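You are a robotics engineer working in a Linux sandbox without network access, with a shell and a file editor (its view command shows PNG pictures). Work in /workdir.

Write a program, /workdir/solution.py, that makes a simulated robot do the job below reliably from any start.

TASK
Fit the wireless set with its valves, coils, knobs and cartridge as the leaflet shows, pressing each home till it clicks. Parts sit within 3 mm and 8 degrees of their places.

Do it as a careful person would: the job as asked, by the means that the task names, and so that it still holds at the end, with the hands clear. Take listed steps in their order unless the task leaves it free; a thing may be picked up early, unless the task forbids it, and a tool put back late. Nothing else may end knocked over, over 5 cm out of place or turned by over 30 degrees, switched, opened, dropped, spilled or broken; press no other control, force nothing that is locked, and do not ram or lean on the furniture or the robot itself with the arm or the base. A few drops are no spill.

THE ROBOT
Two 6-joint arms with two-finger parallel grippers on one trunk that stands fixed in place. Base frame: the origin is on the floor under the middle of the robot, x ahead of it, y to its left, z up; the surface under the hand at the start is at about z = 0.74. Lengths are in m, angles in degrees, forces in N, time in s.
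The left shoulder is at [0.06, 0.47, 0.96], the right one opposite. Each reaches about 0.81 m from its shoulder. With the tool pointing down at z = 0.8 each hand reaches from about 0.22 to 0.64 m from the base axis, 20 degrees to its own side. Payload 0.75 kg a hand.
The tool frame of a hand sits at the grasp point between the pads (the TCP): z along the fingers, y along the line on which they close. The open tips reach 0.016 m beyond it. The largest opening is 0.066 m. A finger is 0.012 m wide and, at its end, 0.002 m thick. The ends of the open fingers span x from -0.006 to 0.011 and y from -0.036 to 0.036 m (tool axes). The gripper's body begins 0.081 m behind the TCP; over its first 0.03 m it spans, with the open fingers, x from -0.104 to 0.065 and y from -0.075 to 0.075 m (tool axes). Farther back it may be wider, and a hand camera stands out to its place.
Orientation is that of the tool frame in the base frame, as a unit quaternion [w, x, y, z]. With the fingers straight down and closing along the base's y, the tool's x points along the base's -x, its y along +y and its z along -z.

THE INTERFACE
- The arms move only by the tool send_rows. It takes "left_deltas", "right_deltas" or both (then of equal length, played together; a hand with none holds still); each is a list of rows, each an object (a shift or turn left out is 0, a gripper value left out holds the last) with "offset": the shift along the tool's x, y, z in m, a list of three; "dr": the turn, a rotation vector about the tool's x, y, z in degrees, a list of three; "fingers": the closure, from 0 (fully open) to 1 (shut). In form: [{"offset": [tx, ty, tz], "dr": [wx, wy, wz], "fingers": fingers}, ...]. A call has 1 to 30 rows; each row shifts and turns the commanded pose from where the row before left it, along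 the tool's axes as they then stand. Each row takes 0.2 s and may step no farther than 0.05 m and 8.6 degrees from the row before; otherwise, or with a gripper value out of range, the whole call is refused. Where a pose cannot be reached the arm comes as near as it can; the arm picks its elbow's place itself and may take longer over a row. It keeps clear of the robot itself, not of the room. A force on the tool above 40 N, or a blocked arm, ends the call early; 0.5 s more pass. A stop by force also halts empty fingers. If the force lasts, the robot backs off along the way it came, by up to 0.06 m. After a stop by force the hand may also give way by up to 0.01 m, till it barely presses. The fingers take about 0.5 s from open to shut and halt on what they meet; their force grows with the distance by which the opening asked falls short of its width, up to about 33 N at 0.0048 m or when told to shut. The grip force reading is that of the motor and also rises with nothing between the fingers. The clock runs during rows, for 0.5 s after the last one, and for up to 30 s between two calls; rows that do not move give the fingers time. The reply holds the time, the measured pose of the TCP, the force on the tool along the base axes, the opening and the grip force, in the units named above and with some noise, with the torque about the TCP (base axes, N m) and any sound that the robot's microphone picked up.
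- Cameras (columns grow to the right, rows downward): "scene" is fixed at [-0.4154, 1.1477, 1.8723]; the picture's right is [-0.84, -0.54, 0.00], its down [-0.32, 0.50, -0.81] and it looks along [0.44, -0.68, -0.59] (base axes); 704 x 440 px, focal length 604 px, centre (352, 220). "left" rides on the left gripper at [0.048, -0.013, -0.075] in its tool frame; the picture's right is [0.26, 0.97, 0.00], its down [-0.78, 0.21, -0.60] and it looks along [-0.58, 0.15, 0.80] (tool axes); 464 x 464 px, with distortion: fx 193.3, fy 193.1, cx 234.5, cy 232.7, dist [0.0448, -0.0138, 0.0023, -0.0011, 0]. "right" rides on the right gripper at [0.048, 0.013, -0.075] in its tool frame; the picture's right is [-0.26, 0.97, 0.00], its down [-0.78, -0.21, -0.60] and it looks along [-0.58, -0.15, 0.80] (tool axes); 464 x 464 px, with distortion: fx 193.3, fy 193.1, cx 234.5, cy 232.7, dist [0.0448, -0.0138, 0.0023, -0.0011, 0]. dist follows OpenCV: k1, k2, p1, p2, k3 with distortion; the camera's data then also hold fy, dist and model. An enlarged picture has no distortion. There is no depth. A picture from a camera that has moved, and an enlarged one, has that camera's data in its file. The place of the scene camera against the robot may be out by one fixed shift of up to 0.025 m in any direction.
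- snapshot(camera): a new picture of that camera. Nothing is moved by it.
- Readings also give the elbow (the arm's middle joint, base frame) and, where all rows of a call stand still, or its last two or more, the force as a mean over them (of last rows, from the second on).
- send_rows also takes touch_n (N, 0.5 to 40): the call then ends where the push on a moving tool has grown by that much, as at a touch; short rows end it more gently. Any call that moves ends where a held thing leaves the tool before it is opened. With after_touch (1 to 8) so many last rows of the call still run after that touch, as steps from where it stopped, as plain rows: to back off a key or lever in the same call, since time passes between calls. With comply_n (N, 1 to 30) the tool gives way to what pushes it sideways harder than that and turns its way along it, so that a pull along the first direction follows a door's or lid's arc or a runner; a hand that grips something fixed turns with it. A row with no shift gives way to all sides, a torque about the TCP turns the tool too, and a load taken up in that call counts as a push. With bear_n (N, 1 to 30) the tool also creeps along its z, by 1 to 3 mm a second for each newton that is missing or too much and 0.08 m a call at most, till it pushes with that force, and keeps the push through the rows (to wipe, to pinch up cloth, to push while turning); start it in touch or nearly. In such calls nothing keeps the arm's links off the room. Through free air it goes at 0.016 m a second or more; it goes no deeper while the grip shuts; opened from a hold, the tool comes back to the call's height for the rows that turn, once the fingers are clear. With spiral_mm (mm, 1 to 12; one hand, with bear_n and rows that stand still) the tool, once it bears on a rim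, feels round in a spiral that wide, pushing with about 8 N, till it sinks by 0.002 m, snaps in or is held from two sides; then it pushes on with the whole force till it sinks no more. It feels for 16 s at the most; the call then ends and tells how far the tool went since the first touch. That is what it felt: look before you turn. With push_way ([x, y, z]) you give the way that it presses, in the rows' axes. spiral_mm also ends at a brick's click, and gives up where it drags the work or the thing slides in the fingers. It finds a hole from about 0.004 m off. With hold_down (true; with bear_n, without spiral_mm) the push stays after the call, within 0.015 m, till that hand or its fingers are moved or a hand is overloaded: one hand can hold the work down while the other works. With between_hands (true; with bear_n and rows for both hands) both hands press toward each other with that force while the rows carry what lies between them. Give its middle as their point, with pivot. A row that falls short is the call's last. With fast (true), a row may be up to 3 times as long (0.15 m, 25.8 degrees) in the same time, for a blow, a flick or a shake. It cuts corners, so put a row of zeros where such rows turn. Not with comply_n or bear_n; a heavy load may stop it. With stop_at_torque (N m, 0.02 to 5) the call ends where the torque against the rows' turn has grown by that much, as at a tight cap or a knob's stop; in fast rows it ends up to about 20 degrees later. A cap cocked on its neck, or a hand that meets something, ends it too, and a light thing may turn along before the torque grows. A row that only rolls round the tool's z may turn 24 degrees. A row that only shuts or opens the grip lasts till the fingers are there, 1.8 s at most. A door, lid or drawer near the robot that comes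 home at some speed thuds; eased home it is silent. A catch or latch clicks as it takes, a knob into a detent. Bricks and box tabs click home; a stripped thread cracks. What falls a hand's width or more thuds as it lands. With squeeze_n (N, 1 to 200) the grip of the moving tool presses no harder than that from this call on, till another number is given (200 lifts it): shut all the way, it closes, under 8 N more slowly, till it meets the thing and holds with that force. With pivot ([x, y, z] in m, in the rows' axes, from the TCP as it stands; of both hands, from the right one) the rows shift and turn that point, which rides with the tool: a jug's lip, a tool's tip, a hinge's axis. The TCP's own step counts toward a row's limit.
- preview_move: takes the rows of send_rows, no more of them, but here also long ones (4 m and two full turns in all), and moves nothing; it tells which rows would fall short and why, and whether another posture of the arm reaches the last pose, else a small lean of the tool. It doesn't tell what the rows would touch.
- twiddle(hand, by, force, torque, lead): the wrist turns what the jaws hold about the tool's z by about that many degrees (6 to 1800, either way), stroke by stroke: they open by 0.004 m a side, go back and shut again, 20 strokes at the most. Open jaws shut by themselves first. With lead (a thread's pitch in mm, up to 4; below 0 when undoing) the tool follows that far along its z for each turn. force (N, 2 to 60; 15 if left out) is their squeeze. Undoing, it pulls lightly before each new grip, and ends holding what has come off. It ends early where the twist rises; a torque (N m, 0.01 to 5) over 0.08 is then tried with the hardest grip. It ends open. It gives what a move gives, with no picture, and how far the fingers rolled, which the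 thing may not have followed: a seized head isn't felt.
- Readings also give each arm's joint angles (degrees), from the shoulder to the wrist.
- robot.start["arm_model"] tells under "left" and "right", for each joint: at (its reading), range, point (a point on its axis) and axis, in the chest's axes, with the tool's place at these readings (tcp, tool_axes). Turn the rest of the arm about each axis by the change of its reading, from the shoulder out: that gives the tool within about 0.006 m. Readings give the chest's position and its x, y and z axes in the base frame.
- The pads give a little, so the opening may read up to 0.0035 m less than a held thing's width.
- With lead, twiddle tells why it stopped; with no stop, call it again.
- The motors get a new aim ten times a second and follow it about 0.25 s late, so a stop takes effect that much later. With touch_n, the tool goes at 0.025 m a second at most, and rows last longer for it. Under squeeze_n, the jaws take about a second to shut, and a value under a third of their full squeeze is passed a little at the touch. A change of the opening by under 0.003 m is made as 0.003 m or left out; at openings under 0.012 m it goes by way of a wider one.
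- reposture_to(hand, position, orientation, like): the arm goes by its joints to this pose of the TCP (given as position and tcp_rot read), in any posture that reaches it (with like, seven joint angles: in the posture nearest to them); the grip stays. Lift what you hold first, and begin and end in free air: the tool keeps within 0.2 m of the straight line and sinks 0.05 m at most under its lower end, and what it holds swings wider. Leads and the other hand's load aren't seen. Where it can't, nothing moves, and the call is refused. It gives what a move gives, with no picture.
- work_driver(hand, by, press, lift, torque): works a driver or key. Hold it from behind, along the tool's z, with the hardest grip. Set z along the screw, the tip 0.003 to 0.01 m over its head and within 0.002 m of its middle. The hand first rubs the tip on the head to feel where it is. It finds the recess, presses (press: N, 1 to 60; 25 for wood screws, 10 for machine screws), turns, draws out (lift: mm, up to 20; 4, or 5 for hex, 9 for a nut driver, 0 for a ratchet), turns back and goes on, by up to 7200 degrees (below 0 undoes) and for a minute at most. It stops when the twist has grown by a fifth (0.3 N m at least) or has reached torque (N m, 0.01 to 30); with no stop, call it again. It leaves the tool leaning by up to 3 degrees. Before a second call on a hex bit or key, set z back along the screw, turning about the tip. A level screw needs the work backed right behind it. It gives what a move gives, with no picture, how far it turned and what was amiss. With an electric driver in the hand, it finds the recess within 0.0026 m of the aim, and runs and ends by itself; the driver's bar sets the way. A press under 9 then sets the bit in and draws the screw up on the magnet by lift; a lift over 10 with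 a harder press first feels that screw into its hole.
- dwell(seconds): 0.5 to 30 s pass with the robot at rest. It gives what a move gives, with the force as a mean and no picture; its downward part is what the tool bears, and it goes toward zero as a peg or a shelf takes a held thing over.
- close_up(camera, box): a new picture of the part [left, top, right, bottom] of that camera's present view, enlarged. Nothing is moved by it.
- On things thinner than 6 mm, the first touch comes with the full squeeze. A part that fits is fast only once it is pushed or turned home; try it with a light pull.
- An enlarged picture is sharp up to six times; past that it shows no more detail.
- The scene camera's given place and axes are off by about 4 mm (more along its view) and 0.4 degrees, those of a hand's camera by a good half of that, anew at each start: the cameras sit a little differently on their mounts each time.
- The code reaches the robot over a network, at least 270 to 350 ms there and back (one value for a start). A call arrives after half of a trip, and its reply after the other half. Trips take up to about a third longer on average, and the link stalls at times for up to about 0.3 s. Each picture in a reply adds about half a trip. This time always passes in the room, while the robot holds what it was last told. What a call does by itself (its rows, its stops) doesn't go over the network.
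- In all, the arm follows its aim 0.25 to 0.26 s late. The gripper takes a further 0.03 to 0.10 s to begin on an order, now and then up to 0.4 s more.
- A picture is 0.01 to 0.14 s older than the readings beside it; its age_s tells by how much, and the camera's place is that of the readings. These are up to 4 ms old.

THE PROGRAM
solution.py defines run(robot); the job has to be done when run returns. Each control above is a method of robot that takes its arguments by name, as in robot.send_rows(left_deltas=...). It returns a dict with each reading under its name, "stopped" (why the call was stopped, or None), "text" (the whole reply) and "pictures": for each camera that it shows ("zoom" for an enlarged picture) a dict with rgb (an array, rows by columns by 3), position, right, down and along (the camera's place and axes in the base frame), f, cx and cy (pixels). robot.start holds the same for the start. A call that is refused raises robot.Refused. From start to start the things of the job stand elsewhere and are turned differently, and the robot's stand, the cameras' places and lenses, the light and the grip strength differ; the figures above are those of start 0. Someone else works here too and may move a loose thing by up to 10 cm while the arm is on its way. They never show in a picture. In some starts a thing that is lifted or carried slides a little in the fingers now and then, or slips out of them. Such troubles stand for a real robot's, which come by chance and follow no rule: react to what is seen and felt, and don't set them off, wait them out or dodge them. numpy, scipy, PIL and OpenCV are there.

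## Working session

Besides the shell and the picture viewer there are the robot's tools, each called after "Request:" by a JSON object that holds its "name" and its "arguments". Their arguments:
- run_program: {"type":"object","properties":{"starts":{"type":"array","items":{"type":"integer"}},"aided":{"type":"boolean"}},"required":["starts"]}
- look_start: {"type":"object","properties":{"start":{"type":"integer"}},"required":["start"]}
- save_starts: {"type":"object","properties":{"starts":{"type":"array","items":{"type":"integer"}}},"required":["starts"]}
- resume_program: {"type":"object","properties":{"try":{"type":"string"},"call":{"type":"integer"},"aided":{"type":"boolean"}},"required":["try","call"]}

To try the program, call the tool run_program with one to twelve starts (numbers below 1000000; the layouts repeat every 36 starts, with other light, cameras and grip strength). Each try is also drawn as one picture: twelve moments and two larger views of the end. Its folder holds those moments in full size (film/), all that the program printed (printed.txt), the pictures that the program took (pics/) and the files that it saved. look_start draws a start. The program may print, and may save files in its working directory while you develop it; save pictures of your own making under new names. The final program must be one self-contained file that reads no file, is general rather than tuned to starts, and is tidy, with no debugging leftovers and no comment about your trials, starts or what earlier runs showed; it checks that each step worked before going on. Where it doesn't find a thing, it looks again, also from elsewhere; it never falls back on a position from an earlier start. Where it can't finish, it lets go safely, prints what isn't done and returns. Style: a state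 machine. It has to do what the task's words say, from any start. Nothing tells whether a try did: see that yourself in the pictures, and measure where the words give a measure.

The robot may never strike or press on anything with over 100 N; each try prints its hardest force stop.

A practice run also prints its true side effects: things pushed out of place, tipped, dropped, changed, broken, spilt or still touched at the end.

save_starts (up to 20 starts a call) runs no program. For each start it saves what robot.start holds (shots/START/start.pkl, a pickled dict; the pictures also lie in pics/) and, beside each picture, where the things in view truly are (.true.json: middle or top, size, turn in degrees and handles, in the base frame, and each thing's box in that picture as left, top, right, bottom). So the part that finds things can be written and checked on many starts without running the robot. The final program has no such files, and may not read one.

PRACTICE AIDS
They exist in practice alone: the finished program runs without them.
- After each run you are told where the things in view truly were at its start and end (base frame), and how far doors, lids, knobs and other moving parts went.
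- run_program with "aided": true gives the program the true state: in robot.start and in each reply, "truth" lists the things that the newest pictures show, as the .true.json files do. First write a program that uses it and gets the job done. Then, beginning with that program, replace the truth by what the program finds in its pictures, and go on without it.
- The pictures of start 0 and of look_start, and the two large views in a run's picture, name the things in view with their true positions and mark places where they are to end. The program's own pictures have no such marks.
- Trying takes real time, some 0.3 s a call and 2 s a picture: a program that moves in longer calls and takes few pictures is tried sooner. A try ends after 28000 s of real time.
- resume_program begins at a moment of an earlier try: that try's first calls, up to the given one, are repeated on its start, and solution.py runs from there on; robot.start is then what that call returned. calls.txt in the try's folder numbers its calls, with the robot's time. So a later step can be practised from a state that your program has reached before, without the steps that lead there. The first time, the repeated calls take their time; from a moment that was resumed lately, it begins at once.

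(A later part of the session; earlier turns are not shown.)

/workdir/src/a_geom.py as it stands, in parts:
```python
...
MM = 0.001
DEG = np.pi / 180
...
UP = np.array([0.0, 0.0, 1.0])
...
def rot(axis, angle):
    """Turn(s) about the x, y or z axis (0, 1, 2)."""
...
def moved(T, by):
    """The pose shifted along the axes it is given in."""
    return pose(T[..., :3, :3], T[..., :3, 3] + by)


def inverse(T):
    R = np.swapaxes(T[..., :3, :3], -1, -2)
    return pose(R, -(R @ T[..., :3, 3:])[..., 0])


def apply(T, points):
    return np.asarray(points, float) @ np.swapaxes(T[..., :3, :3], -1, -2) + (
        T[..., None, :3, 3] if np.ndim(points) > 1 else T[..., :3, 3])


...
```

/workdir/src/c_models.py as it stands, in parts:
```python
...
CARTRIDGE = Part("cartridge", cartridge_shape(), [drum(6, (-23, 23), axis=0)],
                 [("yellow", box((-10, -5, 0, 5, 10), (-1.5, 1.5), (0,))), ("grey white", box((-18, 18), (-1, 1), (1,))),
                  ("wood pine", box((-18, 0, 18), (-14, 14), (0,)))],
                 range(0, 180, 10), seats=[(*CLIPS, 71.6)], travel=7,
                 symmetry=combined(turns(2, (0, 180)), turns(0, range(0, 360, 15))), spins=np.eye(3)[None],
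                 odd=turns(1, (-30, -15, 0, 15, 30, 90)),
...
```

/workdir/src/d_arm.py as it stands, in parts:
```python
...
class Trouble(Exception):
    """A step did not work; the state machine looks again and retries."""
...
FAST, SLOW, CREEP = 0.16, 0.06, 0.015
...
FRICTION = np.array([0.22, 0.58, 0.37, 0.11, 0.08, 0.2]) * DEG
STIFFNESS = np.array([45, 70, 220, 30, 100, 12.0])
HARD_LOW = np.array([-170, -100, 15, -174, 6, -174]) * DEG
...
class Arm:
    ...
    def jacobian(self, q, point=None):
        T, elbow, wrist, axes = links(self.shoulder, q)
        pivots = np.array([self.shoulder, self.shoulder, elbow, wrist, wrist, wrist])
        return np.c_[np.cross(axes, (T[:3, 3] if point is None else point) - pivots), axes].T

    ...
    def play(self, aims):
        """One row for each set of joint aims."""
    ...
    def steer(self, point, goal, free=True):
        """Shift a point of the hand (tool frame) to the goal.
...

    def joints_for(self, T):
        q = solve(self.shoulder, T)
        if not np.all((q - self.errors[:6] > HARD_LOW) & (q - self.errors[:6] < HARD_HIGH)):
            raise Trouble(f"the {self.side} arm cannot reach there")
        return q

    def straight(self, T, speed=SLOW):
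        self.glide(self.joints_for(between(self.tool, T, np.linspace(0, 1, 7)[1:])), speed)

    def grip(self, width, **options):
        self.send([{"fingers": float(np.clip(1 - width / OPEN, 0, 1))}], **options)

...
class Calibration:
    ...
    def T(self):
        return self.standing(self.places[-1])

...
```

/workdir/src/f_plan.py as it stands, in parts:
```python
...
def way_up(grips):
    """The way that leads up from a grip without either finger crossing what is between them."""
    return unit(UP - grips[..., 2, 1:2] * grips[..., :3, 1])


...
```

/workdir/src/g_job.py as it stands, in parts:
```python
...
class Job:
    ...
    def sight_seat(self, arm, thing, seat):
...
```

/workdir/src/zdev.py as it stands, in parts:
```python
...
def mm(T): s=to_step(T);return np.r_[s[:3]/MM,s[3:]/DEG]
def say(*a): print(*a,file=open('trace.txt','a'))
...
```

```bash
cd /workdir && cat src/g_job.py src/zdev.py devlib.py build.sh plantest.py src/e12.py
```

```text
# ---------------------------------------------------------------- the job

PARKED = np.array([0, -20, 95, 0, 100, 0]) * DEG
LOOKOUTS = [(0.32, 0.08, 1.04, 0, 0), (0.47, 0.12, 1.06, 20, -25), (0.48, 0.33, 1.04, 8, 0), (0.33, 0.33, 1.03, 0, 0)]


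class Job:
    def __init__(self, robot):
        self.arms = [Arm(robot, "left"), Arm(robot, "right")]
        self.scene = Scene(self.arms)

    def travel(self, arm, q, held=None):
        for other in self.arms:
            if other is not arm and np.abs(other.q - PARKED).max() > 10 * DEG:
                other.glide(self.scene.room().route(other, PARKED, other.width))
        load = np.zeros((0, 4))
        if held:
            load = np.c_[apply(inverse(arm.tool) @ held.T, held.kind.balls[:, :3]), held.kind.balls[:, 3]]
        arm.glide(self.scene.room(without=held).route(arm, q, arm.width, load))

    def survey(self):
        for arm, side in zip(self.arms, (1, -1)):
            for x, y, z, tilt, yaw in LOOKOUTS:
                y = side * y - (0.06 if abs(y) > 0.2 else 0.03) * (side < 0)
                self.travel(arm, arm.joints_for(pose(leaning(tilt, turns(2, side * yaw)), (x, y, z))))
                self.scene.observe(arm)

    def plan(self):
        scene = self.scene
        for step in STEPS:
            seats = [seat for seat in scene.seats if seat.kind in step and not seat.thing]
            if seats:
                return Planner(scene, self.arms, [t for kind in step for t in scene.loose(kind)], seats).next_move()

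    def pick(self, move):
        arm, thing, scene = move.arm, move.thing, self.scene
        grip = thing.T @ move.grip
        self.travel(arm, arm.joints_for(moved(grip, HOVER * way_up(grip))))
        arm.grip(move.opening)
        for height in (HOVER, 18 * MM):
            if height < HOVER:
                arm.straight(moved(grip, height * way_up(grip)))
            view, fit = scene.measure(arm, thing.kind, thing.T, thing)
            thing.sighted(view, fit)
            if height == HOVER:
                move = Planner(scene, [arm], [thing], [move.seat]).next_move()
            grip = thing.T @ move.grip
        arm.straight(grip, CREEP)
        say('at grip', mm(inverse(grip) @ arm.tool), arm.force)
        if arm.miss(arm.joints_for(grip)) > 1.5 * MM:
            arm.straight(grip, CREEP)
            say('at grip', mm(inverse(grip) @ arm.tool), arm.force)
        arm.grip(0)
        say('width', arm.width / MM, move.width / MM)
        held = inverse(arm.tool) @ thing.T
        thing.fix(lambda: arm.tool, thing.T)
        arm.straight(moved(arm.tool, HOVER * way_up(grip)))
        self.measure_held(arm, thing, 6 * MM)
        return move

    def measure_held(self, arm, thing, reach):
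        kind, tool = thing.kind, arm.tool
        view = arm.look(thing.middle, 1.2 * kind.size + 0.01)
        others = self.scene.others(view, thing)
        fit = match([view], kind, thing.T, (4, 2.5, 4, 3, 7, 3), others, pose(tool[:3, :3], thing.middle))
        say('held', view.n, mm(inverse(tool) @ fit.T @ inverse(thing.T) @ tool), 'merit %.2f' % merit(fit))
        overlay('held', view, [(kind.shape, fit.T, others)])
        thing.fix(thing.base, fit.T)

    def sight_seat(self, arm, thing, seat):
        scene, kind = self.scene, thing.kind
        place = scene.place_of(seat)
        wide = arm.look()
        zoom = arm.look(place[:3, 3] + 10 * MM * UP, 0.09)
        radio = scene.fit_set([wide, zoom], scene.calibration.T, 7)
        others = [(shape, radio.T if shape is RADIO.shape else T) for shape, T in scene.others(wide, thing)]
        spread = np.r_[np.array([3, 2, 3]) * MM, np.array([3, 5, 3]) * DEG]
        part = Fit([wide, zoom], kind.shape, thing.T, spread, others, 2 * MM, arm.tool)
        say('seat', zoom.n, 'set', mm(inverse(scene.calibration.T) @ radio.T), '%.2f %d' % (radio.support, radio.count),
            'part', mm(inverse(arm.tool) @ part.T @ inverse(thing.T) @ arm.tool), '%.2f %d' % (part.support, part.count))
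        thing.fix(thing.base, part.T)
        for v in (wide, zoom):
            overlay('seat', v, [(kind.shape, part.T, others), (RADIO.shape, radio.T, scene.others(wide, RADIO))])
        places = radio.T @ seat.local @ kind.symmetry
        place = places[np.argmin(norm(to_step(inverse(places) @ part.T)[:, 3:]))]
        say('   off', mm(inverse(place) @ part.T), 'force', arm.force)
        return place

    def insert(self, move):
        arm, thing, seat, scene = move.arm, move.thing, move.seat, self.scene
        kind = thing.kind
        grips = scene.place_of(seat) @ kind.symmetry @ inverse(thing.local)
        goal = grips[seat_costs(scene.room(without=thing), arm, grips, move.width).argmin()]
        self.travel(arm, arm.joints_for(moved(goal, (kind.travel + 35 * MM) * UP)), thing)
        for height in (12 * MM, 4 * MM, 2 * MM):
            goal = self.sight_seat(arm, thing, seat) @ inverse(thing.local)
            arm.straight(moved(goal, (kind.travel + height) * UP), CREEP)
            say('   miss', (arm.tool[:3, 3] - goal[:3, 3] - (kind.travel + height) * UP) / MM)
        self.sight_seat(arm, thing, seat)
        down = forward(arm.shoulder, arm.read)[:3, :3].T @ -UP
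        arm.send([{}] * 10, bear_n=25, spiral_mm=4, push_way=down.tolist())
        arm.aim = arm.read + SAG
        self.sight_seat(arm, thing, seat)
        arm.grip(move.width + 12 * MM)
        thing.fix(lambda: scene.calibration.T, thing.T)
        thing.seat, seat.thing = seat, thing
        arm.straight(moved(arm.tool, HOVER * UP))


def run(robot):
    job = Job(robot)
    job.survey()
    say('bounds', job.scene.bounds / MM, [(t.kind.name, t.middle / MM, round(t.merit, 2)) for t in job.scene.things])
    while True:
        move = job.plan()
        if not move:
            break
        say('MOVE', move.thing.kind.name, move.arm.side, move.cost, np.arccos(-move.grip[2, 2]) / DEG)
        job.insert(job.pick(move))


# ---- development hooks
import pickle, time, sys, traceback
np.set_printoptions(precision=1,suppress=True,linewidth=170)
LOG=[];T0=time.process_time()
def mm(T): s=to_step(T);return np.r_[s[:3]/MM,s[3:]/DEG]
def say(*a): print(*a,file=open('trace.txt','a'))
_look=Arm.look
def look(self,at=None,size=0.0):
    v=_look(self,at,size);v.n=len(LOG);LOG.append(dict(side=self.side,read=v.read,errors=self.errors.copy(),width=v.width,T=v.T,f=v.f,centre=v.centre,jpg=cv2.imencode('.jpg',v.rgb,[1,96])[1]));return v
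Arm.look=look
def overlay(name,view,pairs):
    im=np.ascontiguousarray(view.rgb.copy())
    for shape,T,others in pairs:
        e=Edges(view,shape,T,others)
        if len(e.points)<2: continue
        at,sure=e.search(T,2.5)
        for a,b,s in zip(e.pixels(T),at,sure):
            x,y=np.rint(a).astype(int);im[max(y,0):y+1,max(x,0):x+2]=(0,255,255) if s>.3 and norm(a-b)<1.5 else (255,0,255)
    cv2.imwrite('o%03d_%s.jpg'%(view.n,name.replace(' ','')),im[...,::-1])
_measure=Scene.measure
def measure(self,arm,kind,guess,thing=None,odd=False):
    v,f=_measure(self,arm,kind,guess,thing,odd);LOG[v.n].update(kind=kind.name,guess=guess,fit=f.T,merit=merit(f),bodies=[(k.name,T) for k,T in self.bodies(thing)])
    say('  measure',v.n,kind.name,apply(f.T,kind.middle)/MM,'merit %.2f'%merit(f),'known' if thing else '');overlay(kind.name,v,[(kind.shape,f.T,self.others(v,thing))]);return v,f
Scene.measure=measure
_cal=Scene.calibrate
def calibrate(self,views,fit):
    d=mm(inverse(self.calibration.T)@fit.T) if self.calibration.places else 0;_cal(self,views,fit);say('  calib',views[0].n,views[0].arm.side,'%.2f %d'%(fit.support,fit.count),d,views[0].arm.errors/np.r_[[DEG]*6,[MM]*3,[DEG]*3])
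Scene.calibrate=calibrate
_send=Arm.send
def send(self,rows,**o):
    r0=self.robot.send_rows
    def spy(**k):
        r=r0(**k);extra=[l for l in r['text'].splitlines() if not l.startswith(('left_','right_','chest','time','Executed','left joints','right joints'))]
        if o or r['stopped'] or 'click' in r['text'] or 'thud' in r['text']: say('  reply t=%.1f'%r['time'],{k:v for k,v in o.items() if k!='push_way'},r['stopped'],extra)
        return r
    class P: send_rows=staticmethod(spy)
    real=self.robot;self.robot=P
    try: _send(self,rows,**o)
    finally: self.robot=real
Arm.send=send
_run=run
def run(robot):
    try: _run(robot)
    except Exception: traceback.print_exc(file=sys.stdout)
    finally: pickle.dump(LOG,open('views.pkl','wb'));say('cpu',time.process_time()-T0)
import sys,pickle,glob,json
sys.path.insert(0,'/workdir/src')
import numpy as np
np.set_printoptions(precision=3,suppress=True,linewidth=170)
for _f in sorted(glob.glob('/workdir/src/[a-h]_*.py')): exec(compile(open(_f).read(),_f,'exec'))
def draw(view,shape,T,others=(),scale=2,im=None):
    if im is None: im=cv2.resize(view.rgb,None,fx=scale,fy=scale,interpolation=cv2.INTER_CUBIC)
    e=Edges(view,shape,T,others)
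    if len(e.points)<2: return im
    at,sure=e.search(T,2.5);p=e.pixels(T)
    for a,b,s in zip(p,at,sure):
        ok=s>.3 and np.linalg.norm(a-b)<1.5
        x,y=((a+.5)*scale).astype(int)
        im[max(y-1,0):y+1,max(x-1,0):x+1]=(0,255,255) if ok else (255,0,255)
    return im
def tile(ims,cols,out='/workdir/v/m.png',labels=None):
    h=max(i.shape[0] for i in ims);w=max(i.shape[1] for i in ims);W=np.zeros((h*((len(ims)+cols-1)//cols),w*cols,3),'u1')
    for k,i in enumerate(ims):
        i=np.ascontiguousarray(i)
        if labels: cv2.putText(i,str(labels[k]),(4,16),0,.5,(255,255,0),1,cv2.LINE_AA)
        W[h*(k//cols):h*(k//cols)+i.shape[0],w*(k%cols):w*(k%cols)+i.shape[1]]=i
    cv2.imwrite(out,W[...,::-1])
def log(run): return pickle.load(open(f'/workdir/runs/{run}/log.pkl','rb'))
def tool_pose(r,s): return pose(Rotation.from_quat(np.roll(r[s+'_tcp_rot'],-1)).as_matrix(),r[s+'_position'])
def truth(n):
    th=[]
    for f in sorted(glob.glob(f'/workdir/shots/{n%36}/pics/*.true.json')):
        for t in json.load(open(f))['things']:
            if not any(t['name']==u['name'] and np.allclose(t['centre'],u['centre'],atol=.003) for u in th): th.append(t)
    return th
def views(run):
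    n=int(run.split('start')[1])
    class Rb: start=pickle.load(open(f'/workdir/shots/{n%36}/start.pkl','rb'))
    arms={s:Arm(Rb,s) for s in('left','right')};V=[]
    for k,d in enumerate(pickle.load(open(f'/workdir/runs/{run}/views.pkl','rb'))):
        v=View(dict(rgb=cv2.imdecode(d['jpg'],1),f=d['f'],cx=d['centre'][0]+.5,cy=d['centre'][1]+.5,right=[1,0,0],down=[0,1,0],along=[0,0,1],position=[0,0,0]))
        v.T,v.arm,v.read,v.width,v.d,v.n=d['T'],arms[d['side']],d['read'],d['width'],d,k;V.append(v)
    return list(arms.values()),V
def hand(v): return (gripper_shape(v.width),v.T@inverse(v.arm.nominal_mount@from_step(v.d['errors'][6:])))
#!/bin/bash
# build.sh [final]
cd /workdir; cat src/[a-h]_*.py > solution.py; [ "$1" = final ] || cat src/zdev.py >> solution.py; python3 -c "import ast;ast.parse(open('solution.py').read())"
from devlib import *
import time
NM={'radio valve':VALVE,'tuning knob':KNOB,'yellow cartridge':CARTRIDGE,**{k.name:k for k in PARTS+BLOCKS}}
def world(n,rng):
    class Rb: start=pickle.load(open(f'shots/{n%36}/start.pkl','rb'))
    arms=[Arm(Rb,s) for s in('left','right')];sc=Scene(arms);sc.bounds=np.array([.2,.85,-.7,.48]);TR=truth(n)
    def add(kind,T): t=Thing(kind);t.fix(lambda:np.eye(4),T);sc.things.append(t)
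    for t in TR:
        c=np.array(t['centre'])
        if t['name']=='wireless set': sc.calibration.places=[np.r_[c[:2],t['yaw']*DEG]]
        elif 'leaflet' in t['name']: add(LEAFLET,pose(rot(2,(t['yaw']+90)*DEG),[c[0],c[1],.74])@shift(-.096))
        elif t['name'] in NM and NM[t['name']] in BLOCKS: add(NM[t['name']],pose(rot(2,(t['yaw']+(90 if 'rest' in t['name'] else 0))*DEG),[c[0],c[1],.74]))
    for t in TR:
        k=NM.get(t['name']);c=np.array(t['centre'])
        if k in PARTS:
            room=sc.room();best=None
            for _ in range(20):
                h=(t['yaw']*DEG if k is not VALVE else rng.uniform(0,7));T=moved(k.resting(rot(2,h)@k.lying[0]@(rot(2,rng.uniform(0,7)) if k is VALVE else np.eye(3))),c*(1,1,0))
                g=room.gaps(apply(T,k.shape.corners)).min()
                if best is None or g>best[0]: best=(g,T)
                if g>0: break
            add(k,best[1]);sc.bounds[2]=min(sc.bounds[2],apply(best[1],k.shape.corners)[:,1].min()-.01)
    return arms,sc
if __name__=='__main__':
  rng=np.random.default_rng(0)
  for n in map(int,sys.argv[1:]) if len(sys.argv)>1 else range(36):
    arms,sc=world(n,rng);o=[];t0=time.time()
    for step in STEPS:
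        for _ in range(10):
            things=[t for k in step for t in sc.loose(k)];seats=[s for s in sc.seats if s.kind in step and not s.thing]
            if not things or not seats: break
            try: m=Planner(sc,arms,things,seats).next_move()
            except Trouble as e: o.append('FAIL '+str(e));break
            lean=np.arccos(-m.grip[2,2])/DEG
            o.append('%s%s%s%d:%.1f'%('>' if m.spot is not None else '',m.thing.kind.name[0].upper(),m.arm.side[0],round(lean),m.cost))
            if m.spot is not None: m.thing.fix(lambda:np.eye(4),m.spot)
            else: m.thing.fix(lambda:np.eye(4),sc.place_of(m.seat));m.thing.seat=m.seat;m.seat.thing=m.thing
    print(n,*o,'%.0fs'%(time.time()-t0))
import pickle
def run(robot):
    np.set_printoptions(precision=1,suppress=True,linewidth=190)
    rng=np.random.default_rng(0);out=[];arms=[Arm(robot,s) for s in('right','left')];park=np.radians([0,-20,95,0,100,0]);arms[1].glide([park])
    try:
      for A,sg in zip(arms,(1,-1)):
        for i in range(16):
            while 1:
                tilt=rng.choice([0,20,50,60]);T=pose(leaning(tilt,turns(2,sg*rng.uniform(-10,100))),(rng.uniform(.3,.6),sg*rng.uniform(-.25,.05),.93));q=solve(A.shoulder,T)
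                if joint_margin(q)>12*DEG and abs(q[3])<100*DEG:break
            pt=T[:3,:3].T@(-UP)*(.06 if tilt>30 else .01);goal=apply(T,pt);A.glide([A.joints_for(moved(T,.035*UP))]);E=[apply(A.tool,pt)-goal-.035*UP]
            J=np.linalg.inv(A.jacobian(q))[:3,:3];side=np.zeros(3)
            if i%2:
                c=[np.array([np.cos(a),np.sin(a),0])*.35 for a in np.arange(0,6.28,.2)];side=max(c,key=lambda s:np.min(np.abs(J@(UP+s))*[1,1,.7]))
            for h in(12,7,4,1.5,-1.5,-5): E.append(A.steer(pt,goal+h*MM*(UP+side)))
            out.append((i%2,q,np.array(E)))
        A.glide([park])
    except Exception as e: print(repr(e))
    for m in(0,1):
        E=np.array([o[2] for o in out if o[0]==m])/MM;L=norm(E[...,:2]);print(m,'lat median',np.median(L,0),'max',L.max(0),'z rms',np.sqrt((E[...,2]**2).mean(0)))
    pickle.dump(out,open('out.pkl','wb'))
```

View /workdir/start0/pics/000_scene.png

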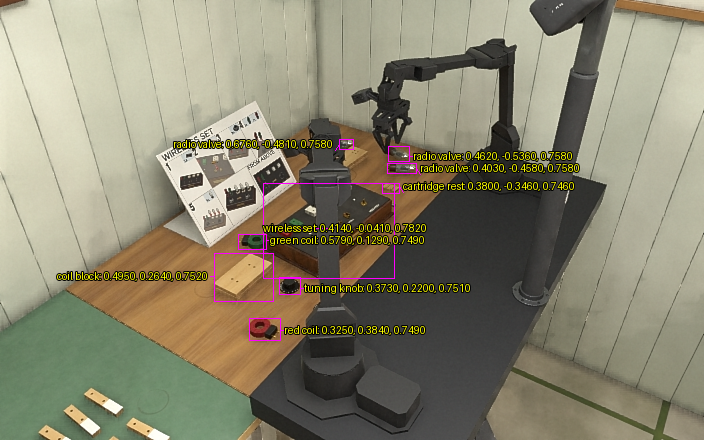

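```bash
cd /workdir && python3 - <<'EOF'
import re
s=open('src/d_arm.py').read()
s=s.replace("STIFFNESS = np.array([45, 70, 220, 30, 100, 12.0])","STIFFNESS = np.array([55, 265, 227, 70, 90, 10.4])")
s=s.replace('''    def joints_for(self, T):''','''    def press(self, point, force):
        """Push straight down at a point of the hand: each joint's aim leads by its share of the force."""
        give = self.jacobian(self.q, apply(self.tool, point))[:3].T @ (-force * UP) / STIFFNESS
        aim = self.read + self.lead + give + np.clip(give, -FRICTION, FRICTION)
        self.play(np.vstack([np.linspace(self.aim, aim, 4)[1:], aim, aim]))

    def joints_for(self, T):''')
open('src/d_arm.py','w').write(s)
s=open('src/g_job.py').read()
s=s.replace('''        arm.straight(grip, CREEP)
        say('at grip', mm(inverse(grip) @ arm.tool), arm.force)
        if arm.miss(arm.joints_for(grip)) > 1.5 * MM:
            arm.straight(grip, CREEP)
            say('at grip', mm(inverse(grip) @ arm.tool), arm.force)
''','''        for height in (10 * MM, 4 * MM, 0):
            arm.steer(np.zeros(3), grip[:3, 3] + height * way_up(grip), free=height > 0)
        say('at grip', mm(inverse(grip) @ arm.tool), arm.force)
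''')
a=s.index("        for height in (12 * MM, 4 * MM, 2 * MM):");b=s.index("        arm.grip(move.width + 12 * MM)")
s=s[:a]+'''        goal = self.sight_seat(arm, thing, seat) @ inverse(thing.local)
        arm.straight(moved(goal, (kind.travel + 14 * MM) * UP))
        lead = np.array([0, 0, min(kind.shape.corners[:, 2].min(), 0)])
        for attempt in range(6):
            for heights in ((9, 6), (3.5, 1.5, -1.5, -4.5)):
                place = self.sight_seat(arm, thing, seat)
                tip, entry = apply(thing.local, lead), apply(place, lead) + kind.travel * UP
                slant = arm.slant()
                for height in heights:
                    miss = arm.steer(tip, entry + height * MM * (UP + slant * (height > 0)), free=height > 0)
                    say('   h', height, miss / MM, arm.force)
            arm.press(tip, 4)
            place = self.sight_seat(arm, thing, seat)
            sunk = kind.travel - (thing.T[2, 3] - place[2, 3])
            say('   sunk', sunk / MM)
            if sunk > 3 * MM:
                break
            arm.steer(tip, entry + 12 * MM * UP)
        arm.sounds = []
        for force in (8, 12, 16, 20, 24, 28):
            arm.press(tip, force)
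            say('   press', force, (apply(arm.tool, tip) - apply(place, lead)) / MM, arm.force, arm.sounds)
            if arm.sounds:
                break
        self.sight_seat(arm, thing, seat)
        arm.press(tip, 0)
        self.sight_seat(arm, thing, seat)
'''+s[b:]
open('src/g_job.py','w').write(s)
s=open('src/d_arm.py').read()
s=s.replace('''    def press(self, point, force):''','''    def slant(self):
        """A sideways part for a descent, such that all big joints keep turning and their friction is known."""
        sides = 0.35 * rot(2, np.arange(0, 360, 10) * DEG)[:, 0]
        rates = (UP + sides) @ np.linalg.inv(self.jacobian(self.q))[:3, :3].T
        return sides[np.argmax(np.min(np.abs(rates) * (1, 1, 0.7), 1))]

    def press(self, point, force):''')
open('src/d_arm.py','w').write(s)
EOF
./build.sh
```

```text
(no output)
```

Request:
{"name": "run_program", "arguments": {"starts": [0]}}

```text
start 0: the program ran to its end; ended at 216 s after 182 calls; force stops 1, the hardest at 40 N; side effects: wset cabinet is still touched; wset leak is still touched; picture: runs/021_start0/film.png
truly, at the start (base frame, m): wireless set middle [0.414, -0.041, 0.782], turned -94.0 degrees; radio valve middle [0.676, -0.481, 0.758], turned -41.0 degrees; radio valve middle [0.403, -0.458, 0.758], turned -50.0 degrees; radio valve middle [0.462, -0.536, 0.758], turned -84.0 degrees; red coil middle [0.325, 0.384, 0.749], turned 5.0 degrees; green coil middle [0.579, 0.129, 0.749], turned -155.0 degrees; tuning knob middle [0.373, 0.22, 0.751], turned 179.0 degrees; tuning knob middle [0.242, 0.245, 0.751], turned -23.0 degrees; yellow cartridge middle [0.34, -0.265, 0.746], turned -13.0 degrees; coil block middle [0.495, 0.264, 0.752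], turned -90.0 degrees; cartridge rest middle [0.38, -0.346, 0.746], turned -90.0 degrees
truly, at the end (base frame, m): wireless set middle [0.414, -0.041, 0.782], turned -94.0 degrees; radio valve middle [0.676, -0.481, 0.758], turned -41.0 degrees; radio valve middle [0.403, -0.458, 0.758], turned -50.0 degrees; radio valve middle [0.462, -0.536, 0.758], turned -84.0 degrees; red coil middle [0.325, 0.384, 0.749], turned 5.0 degrees; green coil middle [0.579, 0.129, 0.749], turned -155.0 degrees; tuning knob middle [0.373, 0.22, 0.751], turned 179.0 degrees; tuning knob middle [0.242, 0.245, 0.751], turned -23.0 degrees; yellow cartridge middle [0.369, -0.041, 0.822], turned 86.0 degrees; cartridge rest middle [0.38, -0.346, 0.746], turned -90.0 degrees; coil block middle [0.495, 0.264, 0.752], turned -90.0 degrees; leaflet middle [0.765, 0.005, 0.873], turned -91.0 degrees; valve block middle [0.594, -0.378, 0.752], turned -94.0 degrees
Traceback (most recent call last):
  File "solution.py", line 1392, in run
    try: _run(robot)
         ~~~~^^^^^^^
  File "solution.py", line 1347, in run
    job.insert(job.pick(move))
    ~~~~~~~~~~^^^^^^^^^^^^^^^^
  File "solution.py", line 1325, in insert
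    arm.press(tip, force)
    ~~~~~~~~~^^^^^^^^^^^^
  File "solution.py", line 774, in press
    self.play(np.vstack([np.linspace(self.aim, aim, 4)[1:], aim, aim]))
    ~~~~~~~~~^^^^^^^^^^^^^^^^^^^^^^^^^^^^^^^^^^^^^^^^^^^^^^^^^^^^^^^^^^
  File "solution.py", line 716, in play
    self.send([{"offset": step[:3].tolist(), "dr": (step[3:] / DEG).tolist()}
    ~~~~~~~~~^^^^^^^^^^^^^^^^^^^^^^^^^^^^^^^^^^^^^^^^^^^^^^^^^^^^^^^^^^^^^^^^
  File "solution.py", line 1387, in send
    try: _send(self,rows,**o)
         ~~~~~^^^^^^^^^^^^^^^
  File "solution.py", line 708, in send
    raise Trouble(f"the {self.side} arm was stopped: {reply['stopped'] or 'out of reach'}")
<run_path>.Trouble: the right arm was stopped: stopped in row 2 (right hand): the force on the tool passed its limit at 40 N (the readings are from after the stop); the commanded pose is now the measured one
```

```bash
cd /workdir && grep -v "measure\|calib" runs/021_start0/trace.txt | cut -c1-400 | tail -60; ls runs/021_start0 | tail -30
```

```text
seat 83 set [ 3.3 -2.6 -0.8  0.5  0.3  0.4] 0.81 293 part [ 0.2  0.1 -0.5  0.  -0.1  0.3] 0.69 186
   off [-1.3  0.1  6.  -0.2  1.5 -0.5] force [-3.7 -4.9  3.6]
   sunk 1.0377278453230716
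seat 85 set [ 3.6 -2.5 -0.8  0.6  0.2  0.3] 0.83 307 part [-0.1  0.   0.4 -0.  -0.2  0.3] 0.65 173
   off [ 0.4  1.8 19.1 -1.   0.  -0.7] force [-6.6 -7.8 -0.7]
   h 9 [1.3 0.2 1. ] [3.3 3.7 1. ]
   h 6 [0.4 1.2 1.6] [2.4 3.9 1.1]
seat 87 set [ 3.4 -2.6 -0.9  0.5  0.2  0.2] 0.83 282 part [-0.1 -0.1  0.4  0.  -0.3 -0.1] 0.73 193
   off [-2.  -1.2 14.3 -0.8  0.3 -0.6] force [2.4 3.9 1.1]
   h 3.5 [-1.1 -0.2 -1. ] [2.8 3.7 2. ]
   h 1.5 [-0.5 -0.7 -1.5] [-6.9 -8.9  0.2]
   h -1.5 [ 0.2 -0.6  0.7] [-7.2 -8.1  1.5]
   h -4.5 [ 0.1 -0.4  2.9] [-5.6 -9.1  4.9]
seat 89 set [ 3.7 -2.4 -0.9  0.5  0.2  0.3] 0.81 280 part [ 0.1  0.  -0.4  0.   0.3 -0.2] 0.71 187
   off [-0.3  0.   5.5 -1.   0.1 -0.4] force [-3.4 -5.   4.5]
   sunk 1.4489348905029005
seat 91 set [ 3.7 -2.7 -0.9  0.4  0.1  0.3] 0.82 288 part [ 0.   0.  -0.1 -0.   0.2  0. ] 0.63 169
   off [-0.8  0.3 18.4 -1.7 -1.  -0.5] force [-5.2 -9.6 -0.3]
   h 9 [0.1 1.4 1.5] [3.4 4.5 1.1]
   h 6 [-0.1 -0.1 -0.3] [3.  5.4 0.8]
seat 93 set [ 3.3 -2.6 -0.6  0.5  0.2  0.2] 0.82 277 part [ 0.   0.  -0.1  0.  -0.   0.1] 0.68 187
   off [-1.  -1.4 12.6 -1.6 -0.7 -0.4] force [3.  5.4 0.8]
   h 3.5 [0.1 0.5 1.1] [2.5 3.5 2.1]
   h 1.5 [ 0.5 -0.1 -0.2] [1.9 2.4 1.5]
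   h -1.5 [ 0.1 -0.5  0.2] [1.2 1.5 5.4]
   h -4.5 [ 0.3 -0.1  2.2] [ 2.2  1.5 11.1]
seat 95 set [ 3.8 -2.2 -0.8  0.5  0.2  0.2] 0.80 268 part [-0.1 -0.   0.   0.1  0.3 -0.2] 0.71 184
   off [-0.4  0.1  4.6 -1.2  0.4 -0.3] force [0.6 1.1 9.5]
   sunk 2.350006507169316
seat 97 set [ 3.7 -2.6 -0.9  0.5  0.2  0.2] 0.81 279 part [0.  0.  0.  0.1 0.  0. ] 0.65 174
   off [ 0.9 -0.2 14.5 -2.1 -1.1 -0.5] force [-5.  -7.2 -0.1]
   h 9 [-1.4 -0.3 -1.1] [-5.1 -7.3  0.1]
   h 6 [0.9 0.5 2.6] [-7.3 -9.7  0.1]
seat 99 set [ 4.  -2.5 -1.   0.5  0.2  0.3] 0.80 294 part [-0.   0.  -0.   0.   0.1  0.1] 0.66 181
   off [ 0.2  2.8 15.7 -2.1 -0.8 -0.4] force [-7.3 -9.7  0.1]
   h 3.5 [0.8 0.8 1. ] [3.7 3.1 1.7]
   h 1.5 [-0.2  0.8  0.7] [2.4 3.6 0.7]
   h -1.5 [-0.1  0.4  0.8] [2.7 4.7 3.8]
   h -4.5 [-0.3  0.5  3.3] [0.2 2.4 5.2]
seat 101 set [ 3.8 -2.7 -0.7  0.5  0.1  0.3] 0.78 264 part [-0.1 -0.   0.1 -0.  -0.   0.1] 0.73 187
   off [-0.2  0.1  5.2 -2.  -0.2 -0.4] force [-1.4 -1.6  6.7]
   sunk 1.7579868763735123
seat 103 set [ 3.4 -2.5 -0.9  0.6  0.2  0.3] 0.79 268 part [ 0.   0.  -0.2  0.1  0.2 -0. ] 0.66 169
   off [ 1.9  0.1 14.8 -3.  -1.4 -0.3] force [-6.7 -7.7 -0.1]
   h 9 [ 0.6 -0.7 -0.7] [ -6.3 -11.1   0.3]
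   h 6 [-0.1  0.6  1.6] [-4.4 -6.4  0.3]
seat 105 set [ 3.4 -2.6 -0.5  0.5  0.3  0.2] 0.78 257 part [-0.   0.  -0.1  0.   0.1  0.1] 0.76 201
   off [-2.1 -1.4 14.2 -2.8 -1.1 -0.3] force [-4.4 -6.4  0.3]
   h 3.5 [0.2 0.7 1. ] [4.2 5.7 0.9]
   h 1.5 [0.7 0.7 1.6] [2.9 3.3 2. ]
   h -1.5 [-0.2  0.1  0.5] [2.9 5.8 4.1]
   h -4.5 [-0.   0.6  3. ] [-0.5  1.   7.2]
seat 107 set [ 3.8 -2.4 -0.8  0.5  0.2  0.2] 0.78 274 part [-0.1 -0.   0.1  0.  -0.1  0.1] 0.71 176
   off [-0.9  0.1  5.3 -2.5 -0.7 -0.4] force [ 0.  -0.1  9.6]
   sunk 1.709849490252207
   press 8 [-1.6 -3.7  7.1] [1.1 1.  4.7] []
   press 12 [-0.8 -4.   5.8] [-1.5 -2.8 15.1] []
   press 16 [-0.8 -4.   5.3] [-0.1 -0.9 19.6] []
   press 20 [-1.3 -4.   1.8] [ 2.8  3.3 20.2] []
cpu 26.593282629
o083_seat.jpg
o084_seat.jpg
o085_seat.jpg
o086_seat.jpg
o087_seat.jpg
o088_seat.jpg
o089_seat.jpg
o090_seat.jpg
o091_seat.jpg
o092_seat.jpg
o093_seat.jpg
o094_seat.jpg
o095_seat.jpg
o096_seat.jpg
o097_seat.jpg
o098_seat.jpg
o099_seat.jpg
o100_seat.jpg
o101_seat.jpg
o102_seat.jpg
o103_seat.jpg
o104_seat.jpg
o105_seat.jpg
o106_seat.jpg
o107_seat.jpg
pics
printed.txt
solution.py
trace.txt
views.pkl
```

```bash
cd /workdir && python3 mont.py v/m.png 2 2 runs/021_start0/o106_seat.jpg runs/021_start0/o107_seat.jpg 2>&1; cat mont.py; tail -12 runs/021_start0/calls.txt
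```

```text
import sys
from PIL import Image, ImageDraw
def mont(files,out,cols=3,scale=1.0,label=True):
    ims=[Image.open(f).convert('RGB') for f in files]
    if scale!=1: ims=[i.resize((int(i.width*scale),int(i.height*scale)),Image.LANCZOS) for i in ims]
    w=max(i.width for i in ims);h=max(i.height for i in ims)
    rows=(len(ims)+cols-1)//cols
    W=Image.new('RGB',(w*cols,h*rows))
    for k,i in enumerate(ims):
        if label: ImageDraw.Draw(i).text((3,3),files[k].split('/')[-1],fill=(0,255,255))
        W.paste(i,(w*(k%cols),h*(k//cols)))
    W.save(out)
if __name__=='__main__':
    mont(sys.argv[4:],sys.argv[1],int(sys.argv[2]),float(sys.argv[3]))
171 199.8 s send_rows
172 201.0 s send_rows
173 202.4 s send_rows
174 204.3 s send_rows
175 204.6 s close_up
176 205.2 s close_up
177 207.3 s send_rows
178 209.1 s send_rows
179 211.0 s send_rows
180 212.8 s send_rows
181 214.7 s send_rows
182 215.8 s send_rows
```

View /workdir/v/m.png

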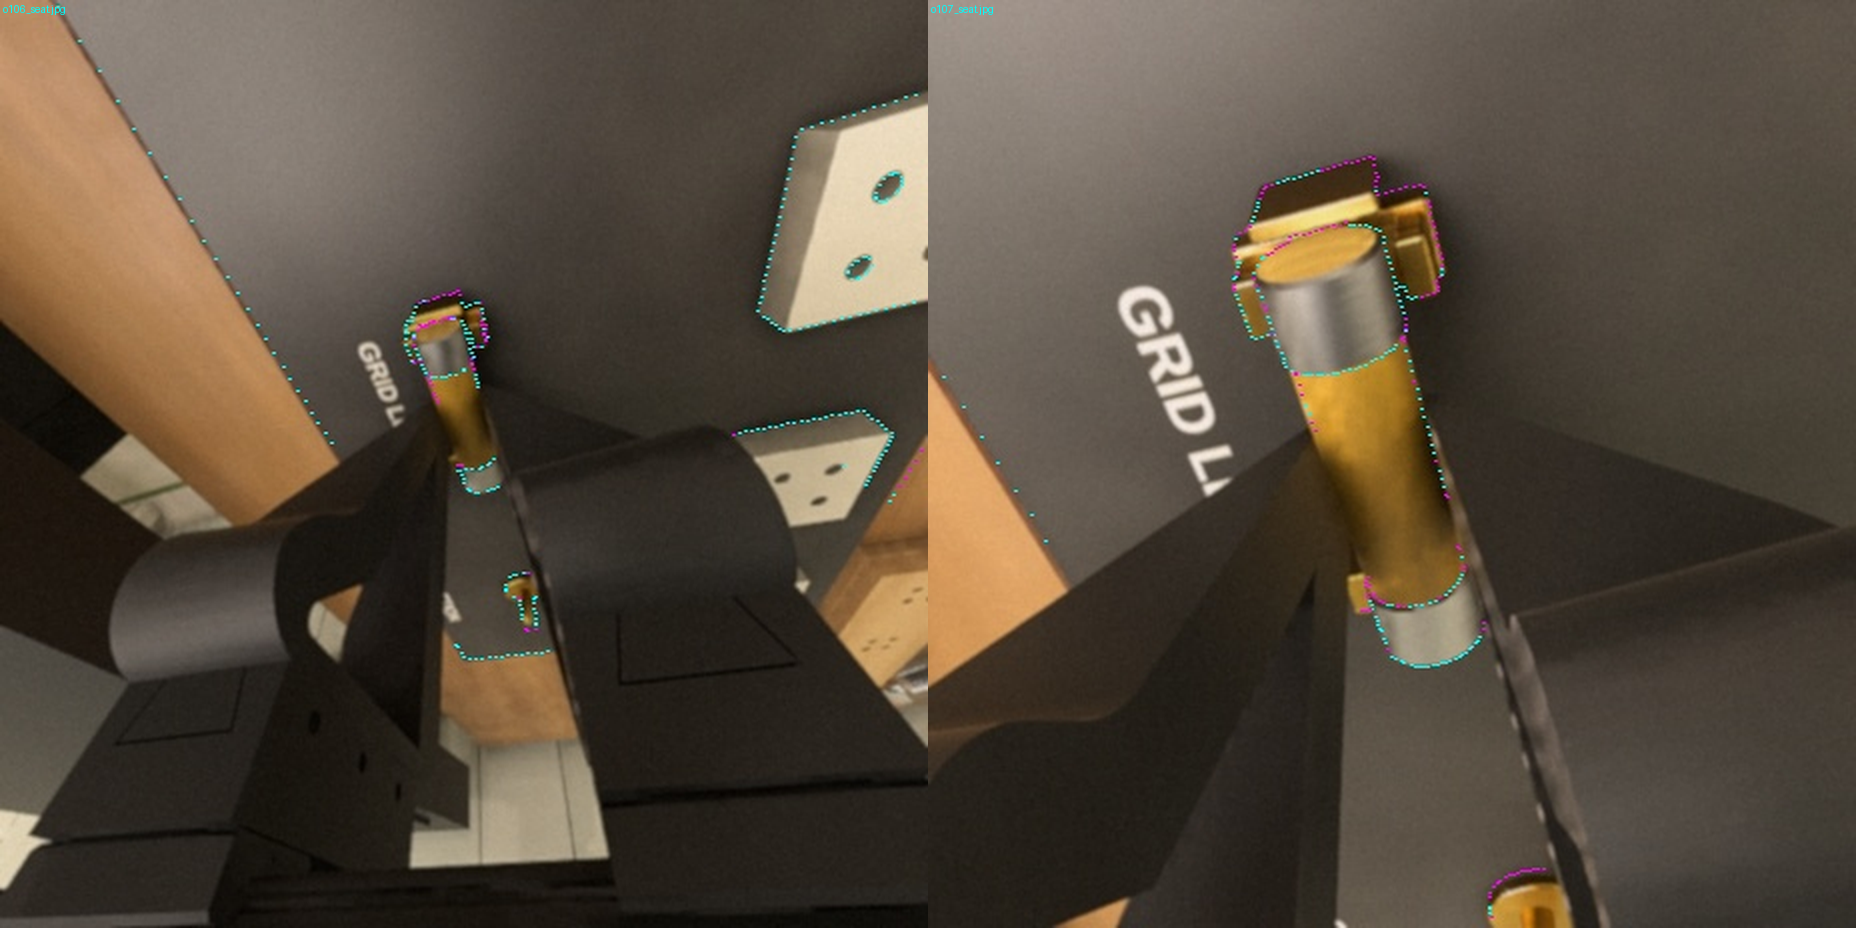

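View /workdir/runs/021_start0/film.png

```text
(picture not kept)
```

```bash
cd /workdir && python3 - <<'EOF'
s=open('src/g_job.py').read()
s=s.replace("            if sunk > 3 * MM:\n                break\n","            if sunk > (0 if kind is CARTRIDGE else 2 * MM):\n                break\n")
s=s.replace('''arm.force, arm.sounds)
''','''arm.force, arm.sounds)
            self.sight_seat(arm, thing, seat)
''')
s=s.replace('''            arm.steer(tip, entry + 12 * MM * UP)
''','''            arm.steer(tip, entry + 12 * MM * UP)
        else:
            raise Trouble('not in')
''')
s=s.replace('''                break
        self.sight_seat(arm, thing, seat)
        arm.press(tip, 0)''','''                break
        arm.press(tip, 0)''')
open('src/g_job.py','w').write(s)
EOF
./build.sh
```

```text
(no output)
```

Request:
{"name": "run_program", "arguments": {"starts": [0]}}

```text
start 0: the program ran to its end; ended at 337 s after 246 calls; force stops 0; side effects: none; picture: runs/022_start0/film.png
truly, at the start (base frame, m): wireless set middle [0.414, -0.041, 0.782], turned -94.0 degrees; radio valve middle [0.676, -0.481, 0.758], turned -41.0 degrees; radio valve middle [0.403, -0.458, 0.758], turned -50.0 degrees; radio valve middle [0.462, -0.536, 0.758], turned -84.0 degrees; red coil middle [0.325, 0.384, 0.749], turned 5.0 degrees; green coil middle [0.579, 0.129, 0.749], turned -155.0 degrees; tuning knob middle [0.373, 0.22, 0.751], turned 179.0 degrees; tuning knob middle [0.242, 0.245, 0.751], turned -23.0 degrees; yellow cartridge middle [0.34, -0.265, 0.746], turned -13.0 degrees; coil block middle [0.495, 0.264, 0.752], turned -90.0 degrees; cartridge rest middle [0.38, -0.346, 0.746], turned -90.0 degrees
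truly, at the end (base frame, m): wireless set middle [0.414, -0.041, 0.782], turned -94.0 degrees; radio valve middle [0.676, -0.481, 0.758], turned -41.0 degrees; radio valve middle [0.403, -0.458, 0.758], turned -50.0 degrees; radio valve middle [0.462, -0.536, 0.758], turned -84.0 degrees; red coil middle [0.325, 0.384, 0.749], turned 5.0 degrees; green coil middle [0.587, 0.13, 0.749], turned 162.0 degrees; tuning knob middle [0.377, 0.067, 0.821], turned 84.0 degrees; tuning knob middle [0.361, -0.142, 0.821], turned 42.0 degrees; yellow cartridge middle [0.369, -0.038, 0.816], turned 86.0 degrees; coil block middle [0.495, 0.264, 0.752], turned -90.0 degrees; leaflet middle [0.765, 0.005, 0.873], turned -91.0 degrees; cartridge rest middle [0.38, -0.346, 0.746], turned -90.0 degrees
Traceback (most recent call last):
  File "solution.py", line 1394, in run
    try: _run(robot)
         ~~~~^^^^^^^
  File "solution.py", line 1349, in run
    job.insert(job.pick(move))
    ~~~~~~~~~~^^^^^^^^^^^^^^^^
  File "solution.py", line 1304, in insert
    self.travel(arm, arm.joints_for(moved(goal, (kind.travel + 35 * MM) * UP)), thing)
    ~~~~~~~~~~~^^^^^^^^^^^^^^^^^^^^^^^^^^^^^^^^^^^^^^^^^^^^^^^^^^^^^^^^^^^^^^^^^^^^^^^
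  File "solution.py", line 1231, in travel
    arm.glide(self.scene.room(without=held).route(arm, q, arm.width, load))
    ~~~~~~~~~^^^^^^^^^^^^^^^^^^^^^^^^^^^^^^^^^^^^^^^^^^^^^^^^^^^^^^^^^^^^^^
  File "solution.py", line 734, in glide
    self.play(np.vstack([aims, aims[-1]]))
    ~~~~~~~~~^^^^^^^^^^^^^^^^^^^^^^^^^^^^^
  File "solution.py", line 716, in play
    self.send([{"offset": step[:3].tolist(), "dr": (step[3:] / DEG).tolist()}
    ~~~~~~~~~^^^^^^^^^^^^^^^^^^^^^^^^^^^^^^^^^^^^^^^^^^^^^^^^^^^^^^^^^^^^^^^^
  File "solution.py", line 1389, in send
    try: _send(self,rows,**o)
         ~~~~~^^^^^^^^^^^^^^^
  File "solution.py", line 708, in send
    raise Trouble(f"the {self.side} arm was stopped: {reply['stopped'] or 'out of reach'}")
<run_path>.Trouble: the left arm was stopped: stopped in row 5 (left hand): the held thing left the tool; the commanded pose is now the measured one
```

```bash
cd /workdir && grep -v "measure\|calib\|^seat" runs/022_start0/trace.txt | cut -c1-300 | tail -170
```

```text
bounds [ 187.5  830.  -750.   547.5] [('knob', array([250. , 245.2, 746.9]), 0.67), ('knob', array([381.2, 222.4, 744.3]), 0.88), ('red coil', array([332.1, 384.1, 749.9]), 0.49), ('leaflet', array([773.2,   8.9, 870.9]), 0.62), ('coil block', array([505.5, 269.6, 740.8]), 0.98), ('valve block', arr
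MOVE cartridge right 2.9944055568182515 0.0
at grip [ 0.4 -0.1 -3.5 -0.4 -0.1  0. ] [-7.4 -6.5 10.5]
width 10.5 11.0
held 69 [ 0.8 -1.5 -2.3  0.   0.4  0. ] merit 0.52
   off [-3.4  2.  38.3 -0.8  0.1  0.1] force [-6.4 -9.2 -0.4]
   off [-1.2  1.4 22.7  0.3  0.3 -0.7] force [2.4 2.7 1.3]
   h 9 [-1.3 -0.2 -0.7] [2.4 2.3 2.3]
   h 6 [-0.9  0.2 -0.7] [-6.4 -9.6  0.7]
   off [-1.4 -2.  12.5  0.1 -0.  -0.8] force [-6.4 -9.6  0.7]
   h 3.5 [ 0.5  0.4 -1. ] [-6.5 -9.2  1. ]
   h 1.5 [-0.1  0.4  0.1] [ 3.6  7.2 -0.5]
   h -1.5 [0.3 0.  1.7] [3.5 5.7 1. ]
   h -4.5 [0.6 0.4 2.3] [4.1 5.2 7.2]
   off [-0.3  0.1  4.8  0.3  0.2 -0.4] force [-3.7 -4.8  3.2]
   sunk 2.160887493998225
   press 8 [0.2 0.3 4.9] [-2.4 -2.9  9.4] []
   off [-0.2  0.1  4.5  0.1 -0.3 -0.4] force [-2.4 -2.9  9.4]
   press 12 [0.2 0.3 4.4] [-0.5 -0.1 13. ] []
   off [-0.4  0.1  4.4  0.2  0.2 -0.3] force [-0.5 -0.1 13. ]
   press 16 [ 0.2 -0.   4.2] [ 2.3  3.1 17. ] []
   off [-0.7  0.2  4.7  0.2  0.6 -0.3] force [ 2.3  3.1 17. ]
   press 20 [-0.1 -0.9  0.1] [ 3.   3.7 17.7] []
   off [-0.4  0.2  1.5  0.2  0.9 -0.4] force [ 3.   3.7 17.7]
   press 24 [ 0.  -1.3 -3.3] [ 4.   6.4 22.2] []
   off [ 0.5 -0.1  0.2 -0.1 -0.3 -0.4] force [ 4.   6.4 22.2]
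   press 28 [ 0.1 -1.3 -3.3] [ 3.7  5.3 30.4] []
   off [ 0.2  0.1  0.5  0.   0.1 -0.3] force [ 3.7  5.3 30.4]
   off [ 0.  -0.   1.  -0.1  0.5 -0.5] force [-1.3 -0.  -1.7]
MOVE knob left 0.6859720299598464 0.0
at grip [ 0.6 -0.8 -1.6  0.4  0.8  0.2] [ 2.  -2.7  6.3]
width 29.6 30.5
held 94 [-1.4 -1.4 -0.6 -0.2  1.5 -0.8] merit 0.76
   off [-1.5 -1.8 51.7  1.3 -0.4  0.2] force [-5.2  7.1  0.1]
   off [ 1.9  0.1 34.2 -0.3  0.1 -0. ] force [-6.7  6.9  0.5]
   h 9 [ 3.5 -0.6  2.1] [ 1.7 -0.6  1.9]
   h 6 [ 0.3 -0.5  0.7] [ 1.4 -1.4  2.6]
   off [ 3.  -1.4 25.6 -1.   0.7  0.4] force [ 1.4 -1.4  2.6]
   h 3.5 [-1.4 -1.1 -0.6] [-0.3 -2.   2.5]
   h 1.5 [-0.5 -0.6 -0.6] [-0.3 -0.8  2.6]
   h -1.5 [-0.3  0.9 -1.7] [ 0.4 -2.2  3.3]
   h -4.5 [-0.1  0.8 -1.7] [-4.6  5.3  2.6]
   off [ 0.  -0.4 11.1 -1.8  0.3  0.3] force [ 1.1 -1.9  3.6]
   sunk 7.896609589177466
   press 8 [-0.6  0.2  5.6] [ 2.3 -3.6  3.7] []
   off [ 0.1 -0.4  5.3 -1.7 -0.3  0.2] force [ 2.3 -3.6  3.7]
   press 12 [-0.5  0.4  1.5] [ 5.1 -7.5  9.1] []
   off [ 0.1 -0.4  1.3 -1.5 -0.2  0.1] force [ 5.1 -7.5  9.1]
   press 16 [-0.2  0.1  0.2] [ 4.1 -6.6 17. ] []
   off [ 0.2  0.5 -0.2 -1.9  0.4 -0.3] force [ 4.1 -6.6 17. ]
   press 20 [-0.1  0.1  0.2] [ 3.7 -6.2 24.1] []
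   off [ 0.4 -0.2  0.1 -1.8  0.6 -0.4] force [ 3.7 -6.2 24.1]
   press 24 [0.  0.2 0.2] [ 4.2 -7.2 30.1] []
   off [ 0.4 -0.2  0.1 -2.   0.4 -0.7] force [ 4.2 -7.2 30.1]
   press 28 [0.1 0.3 0.2] [ 4.4 -6.8 32.7] []
   off [ 0.3 -0.2  0.2 -2.1  0.3 -0.8] force [ 4.4 -6.8 32.7]
   off [ 0.3 -0.3  0.1 -2.   0.4 -1.2] force [ 1.1 -3.2  1.1]
MOVE knob left 0.728220626866 40.00000000000001
at grip [-1.6  0.1 -1.8 -0.4 -0.7 -0.1] [-4.7  6.1 11.4]
width 29.6 30.5
held 119 [-0.3  0.7 -0.9  0.3 -0.5 -0.1] merit 0.63
   off [-0.5  7.5 42.7  0.1 -0.4  4.2] force [-5.1 11.9  1. ]
   off [-2.5  1.9 33.9  0.  -0.   0.3] force [-4.4  8.4  1.1]
   h 9 [ 1.9 -0.9  3.9] [ 1.1 -0.7  2.3]
   h 6 [ 0.6  0.9 -1.9] [ 2.8 -0.2  1.5]
   off [-0.7  0.7 22.4 -0.2 -0.2  0.7] force [ 2.8 -0.2  1.5]
   h 3.5 [-2.5 -0.7 -1.8] [-6.2 10.3  0.2]
   h 1.5 [0.3 0.5 0.5] [-4.7  7.5  0.2]
   h -1.5 [ 1.4  1.  -0.2] [-5.1 10.5  1.1]
   h -4.5 [ 3.1 -0.9  4.3] [ 1.6 -1.7  1.2]
   off [ 1.  -0.6 14.5  0.4 -0.3  0.8] force [-0.2 -0.3  3.7]
   sunk 4.532449682556932
   press 8 [0.3 0.6 8.9] [ 2.3 -5.6  5.1] []
   off [ 0.1 -0.7  9.1  0.3  0.4  0.3] force [ 2.3 -5.6  5.1]
   press 12 [-0.1  1.3  1.9] [ 4.  -8.7  8.7] []
   off [-0.1 -0.7  2.  -1.1  2.3 -2.4] force [ 4.  -8.7  8.7]
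   press 16 [0.1 1.3 0.5] [ 1.5 -3.8 17.1] []
   off [-0.1 -0.7  0.3 -0.9  1.9 -2.7] force [ 1.5 -3.8 17.1]
   press 20 [0.4 1.1 0. ] [ 1.3 -2.4 20.3] []
   off [-0.3 -0.6 -0.5 -0.   0.2 -3.1] force [ 1.3 -2.4 20.3]
   press 24 [ 0.5  1.  -0. ] [ 1.3 -3.7 24.7] []
   off [-0.2 -0.5 -0.5  0.1 -0.1 -3.3] force [ 1.3 -3.7 24.7]
   press 28 [0.6 1.1 0. ] [ 1.6 -4.  28.4] []
   off [-0.2 -0.5 -0.5  0.3 -0.2 -3.5] force [ 1.6 -4.  28.4]
   off [-0.3 -0.5 -0.4  0.3 -0.1 -3.5] force [ 1.1 -2.5  1.8]
MOVE green coil left 1.5212758475602395 80.34406419478834
at grip [-1.9 -2.5  0.9  0.8  2.7 -0.1] [-12.7  11.3   2.2]
width 53.0 51.0
held 144 [ 0.6 -2.9  1.1 -0.2  0.5  1.1] merit 0.44
cpu 42.549677734
```

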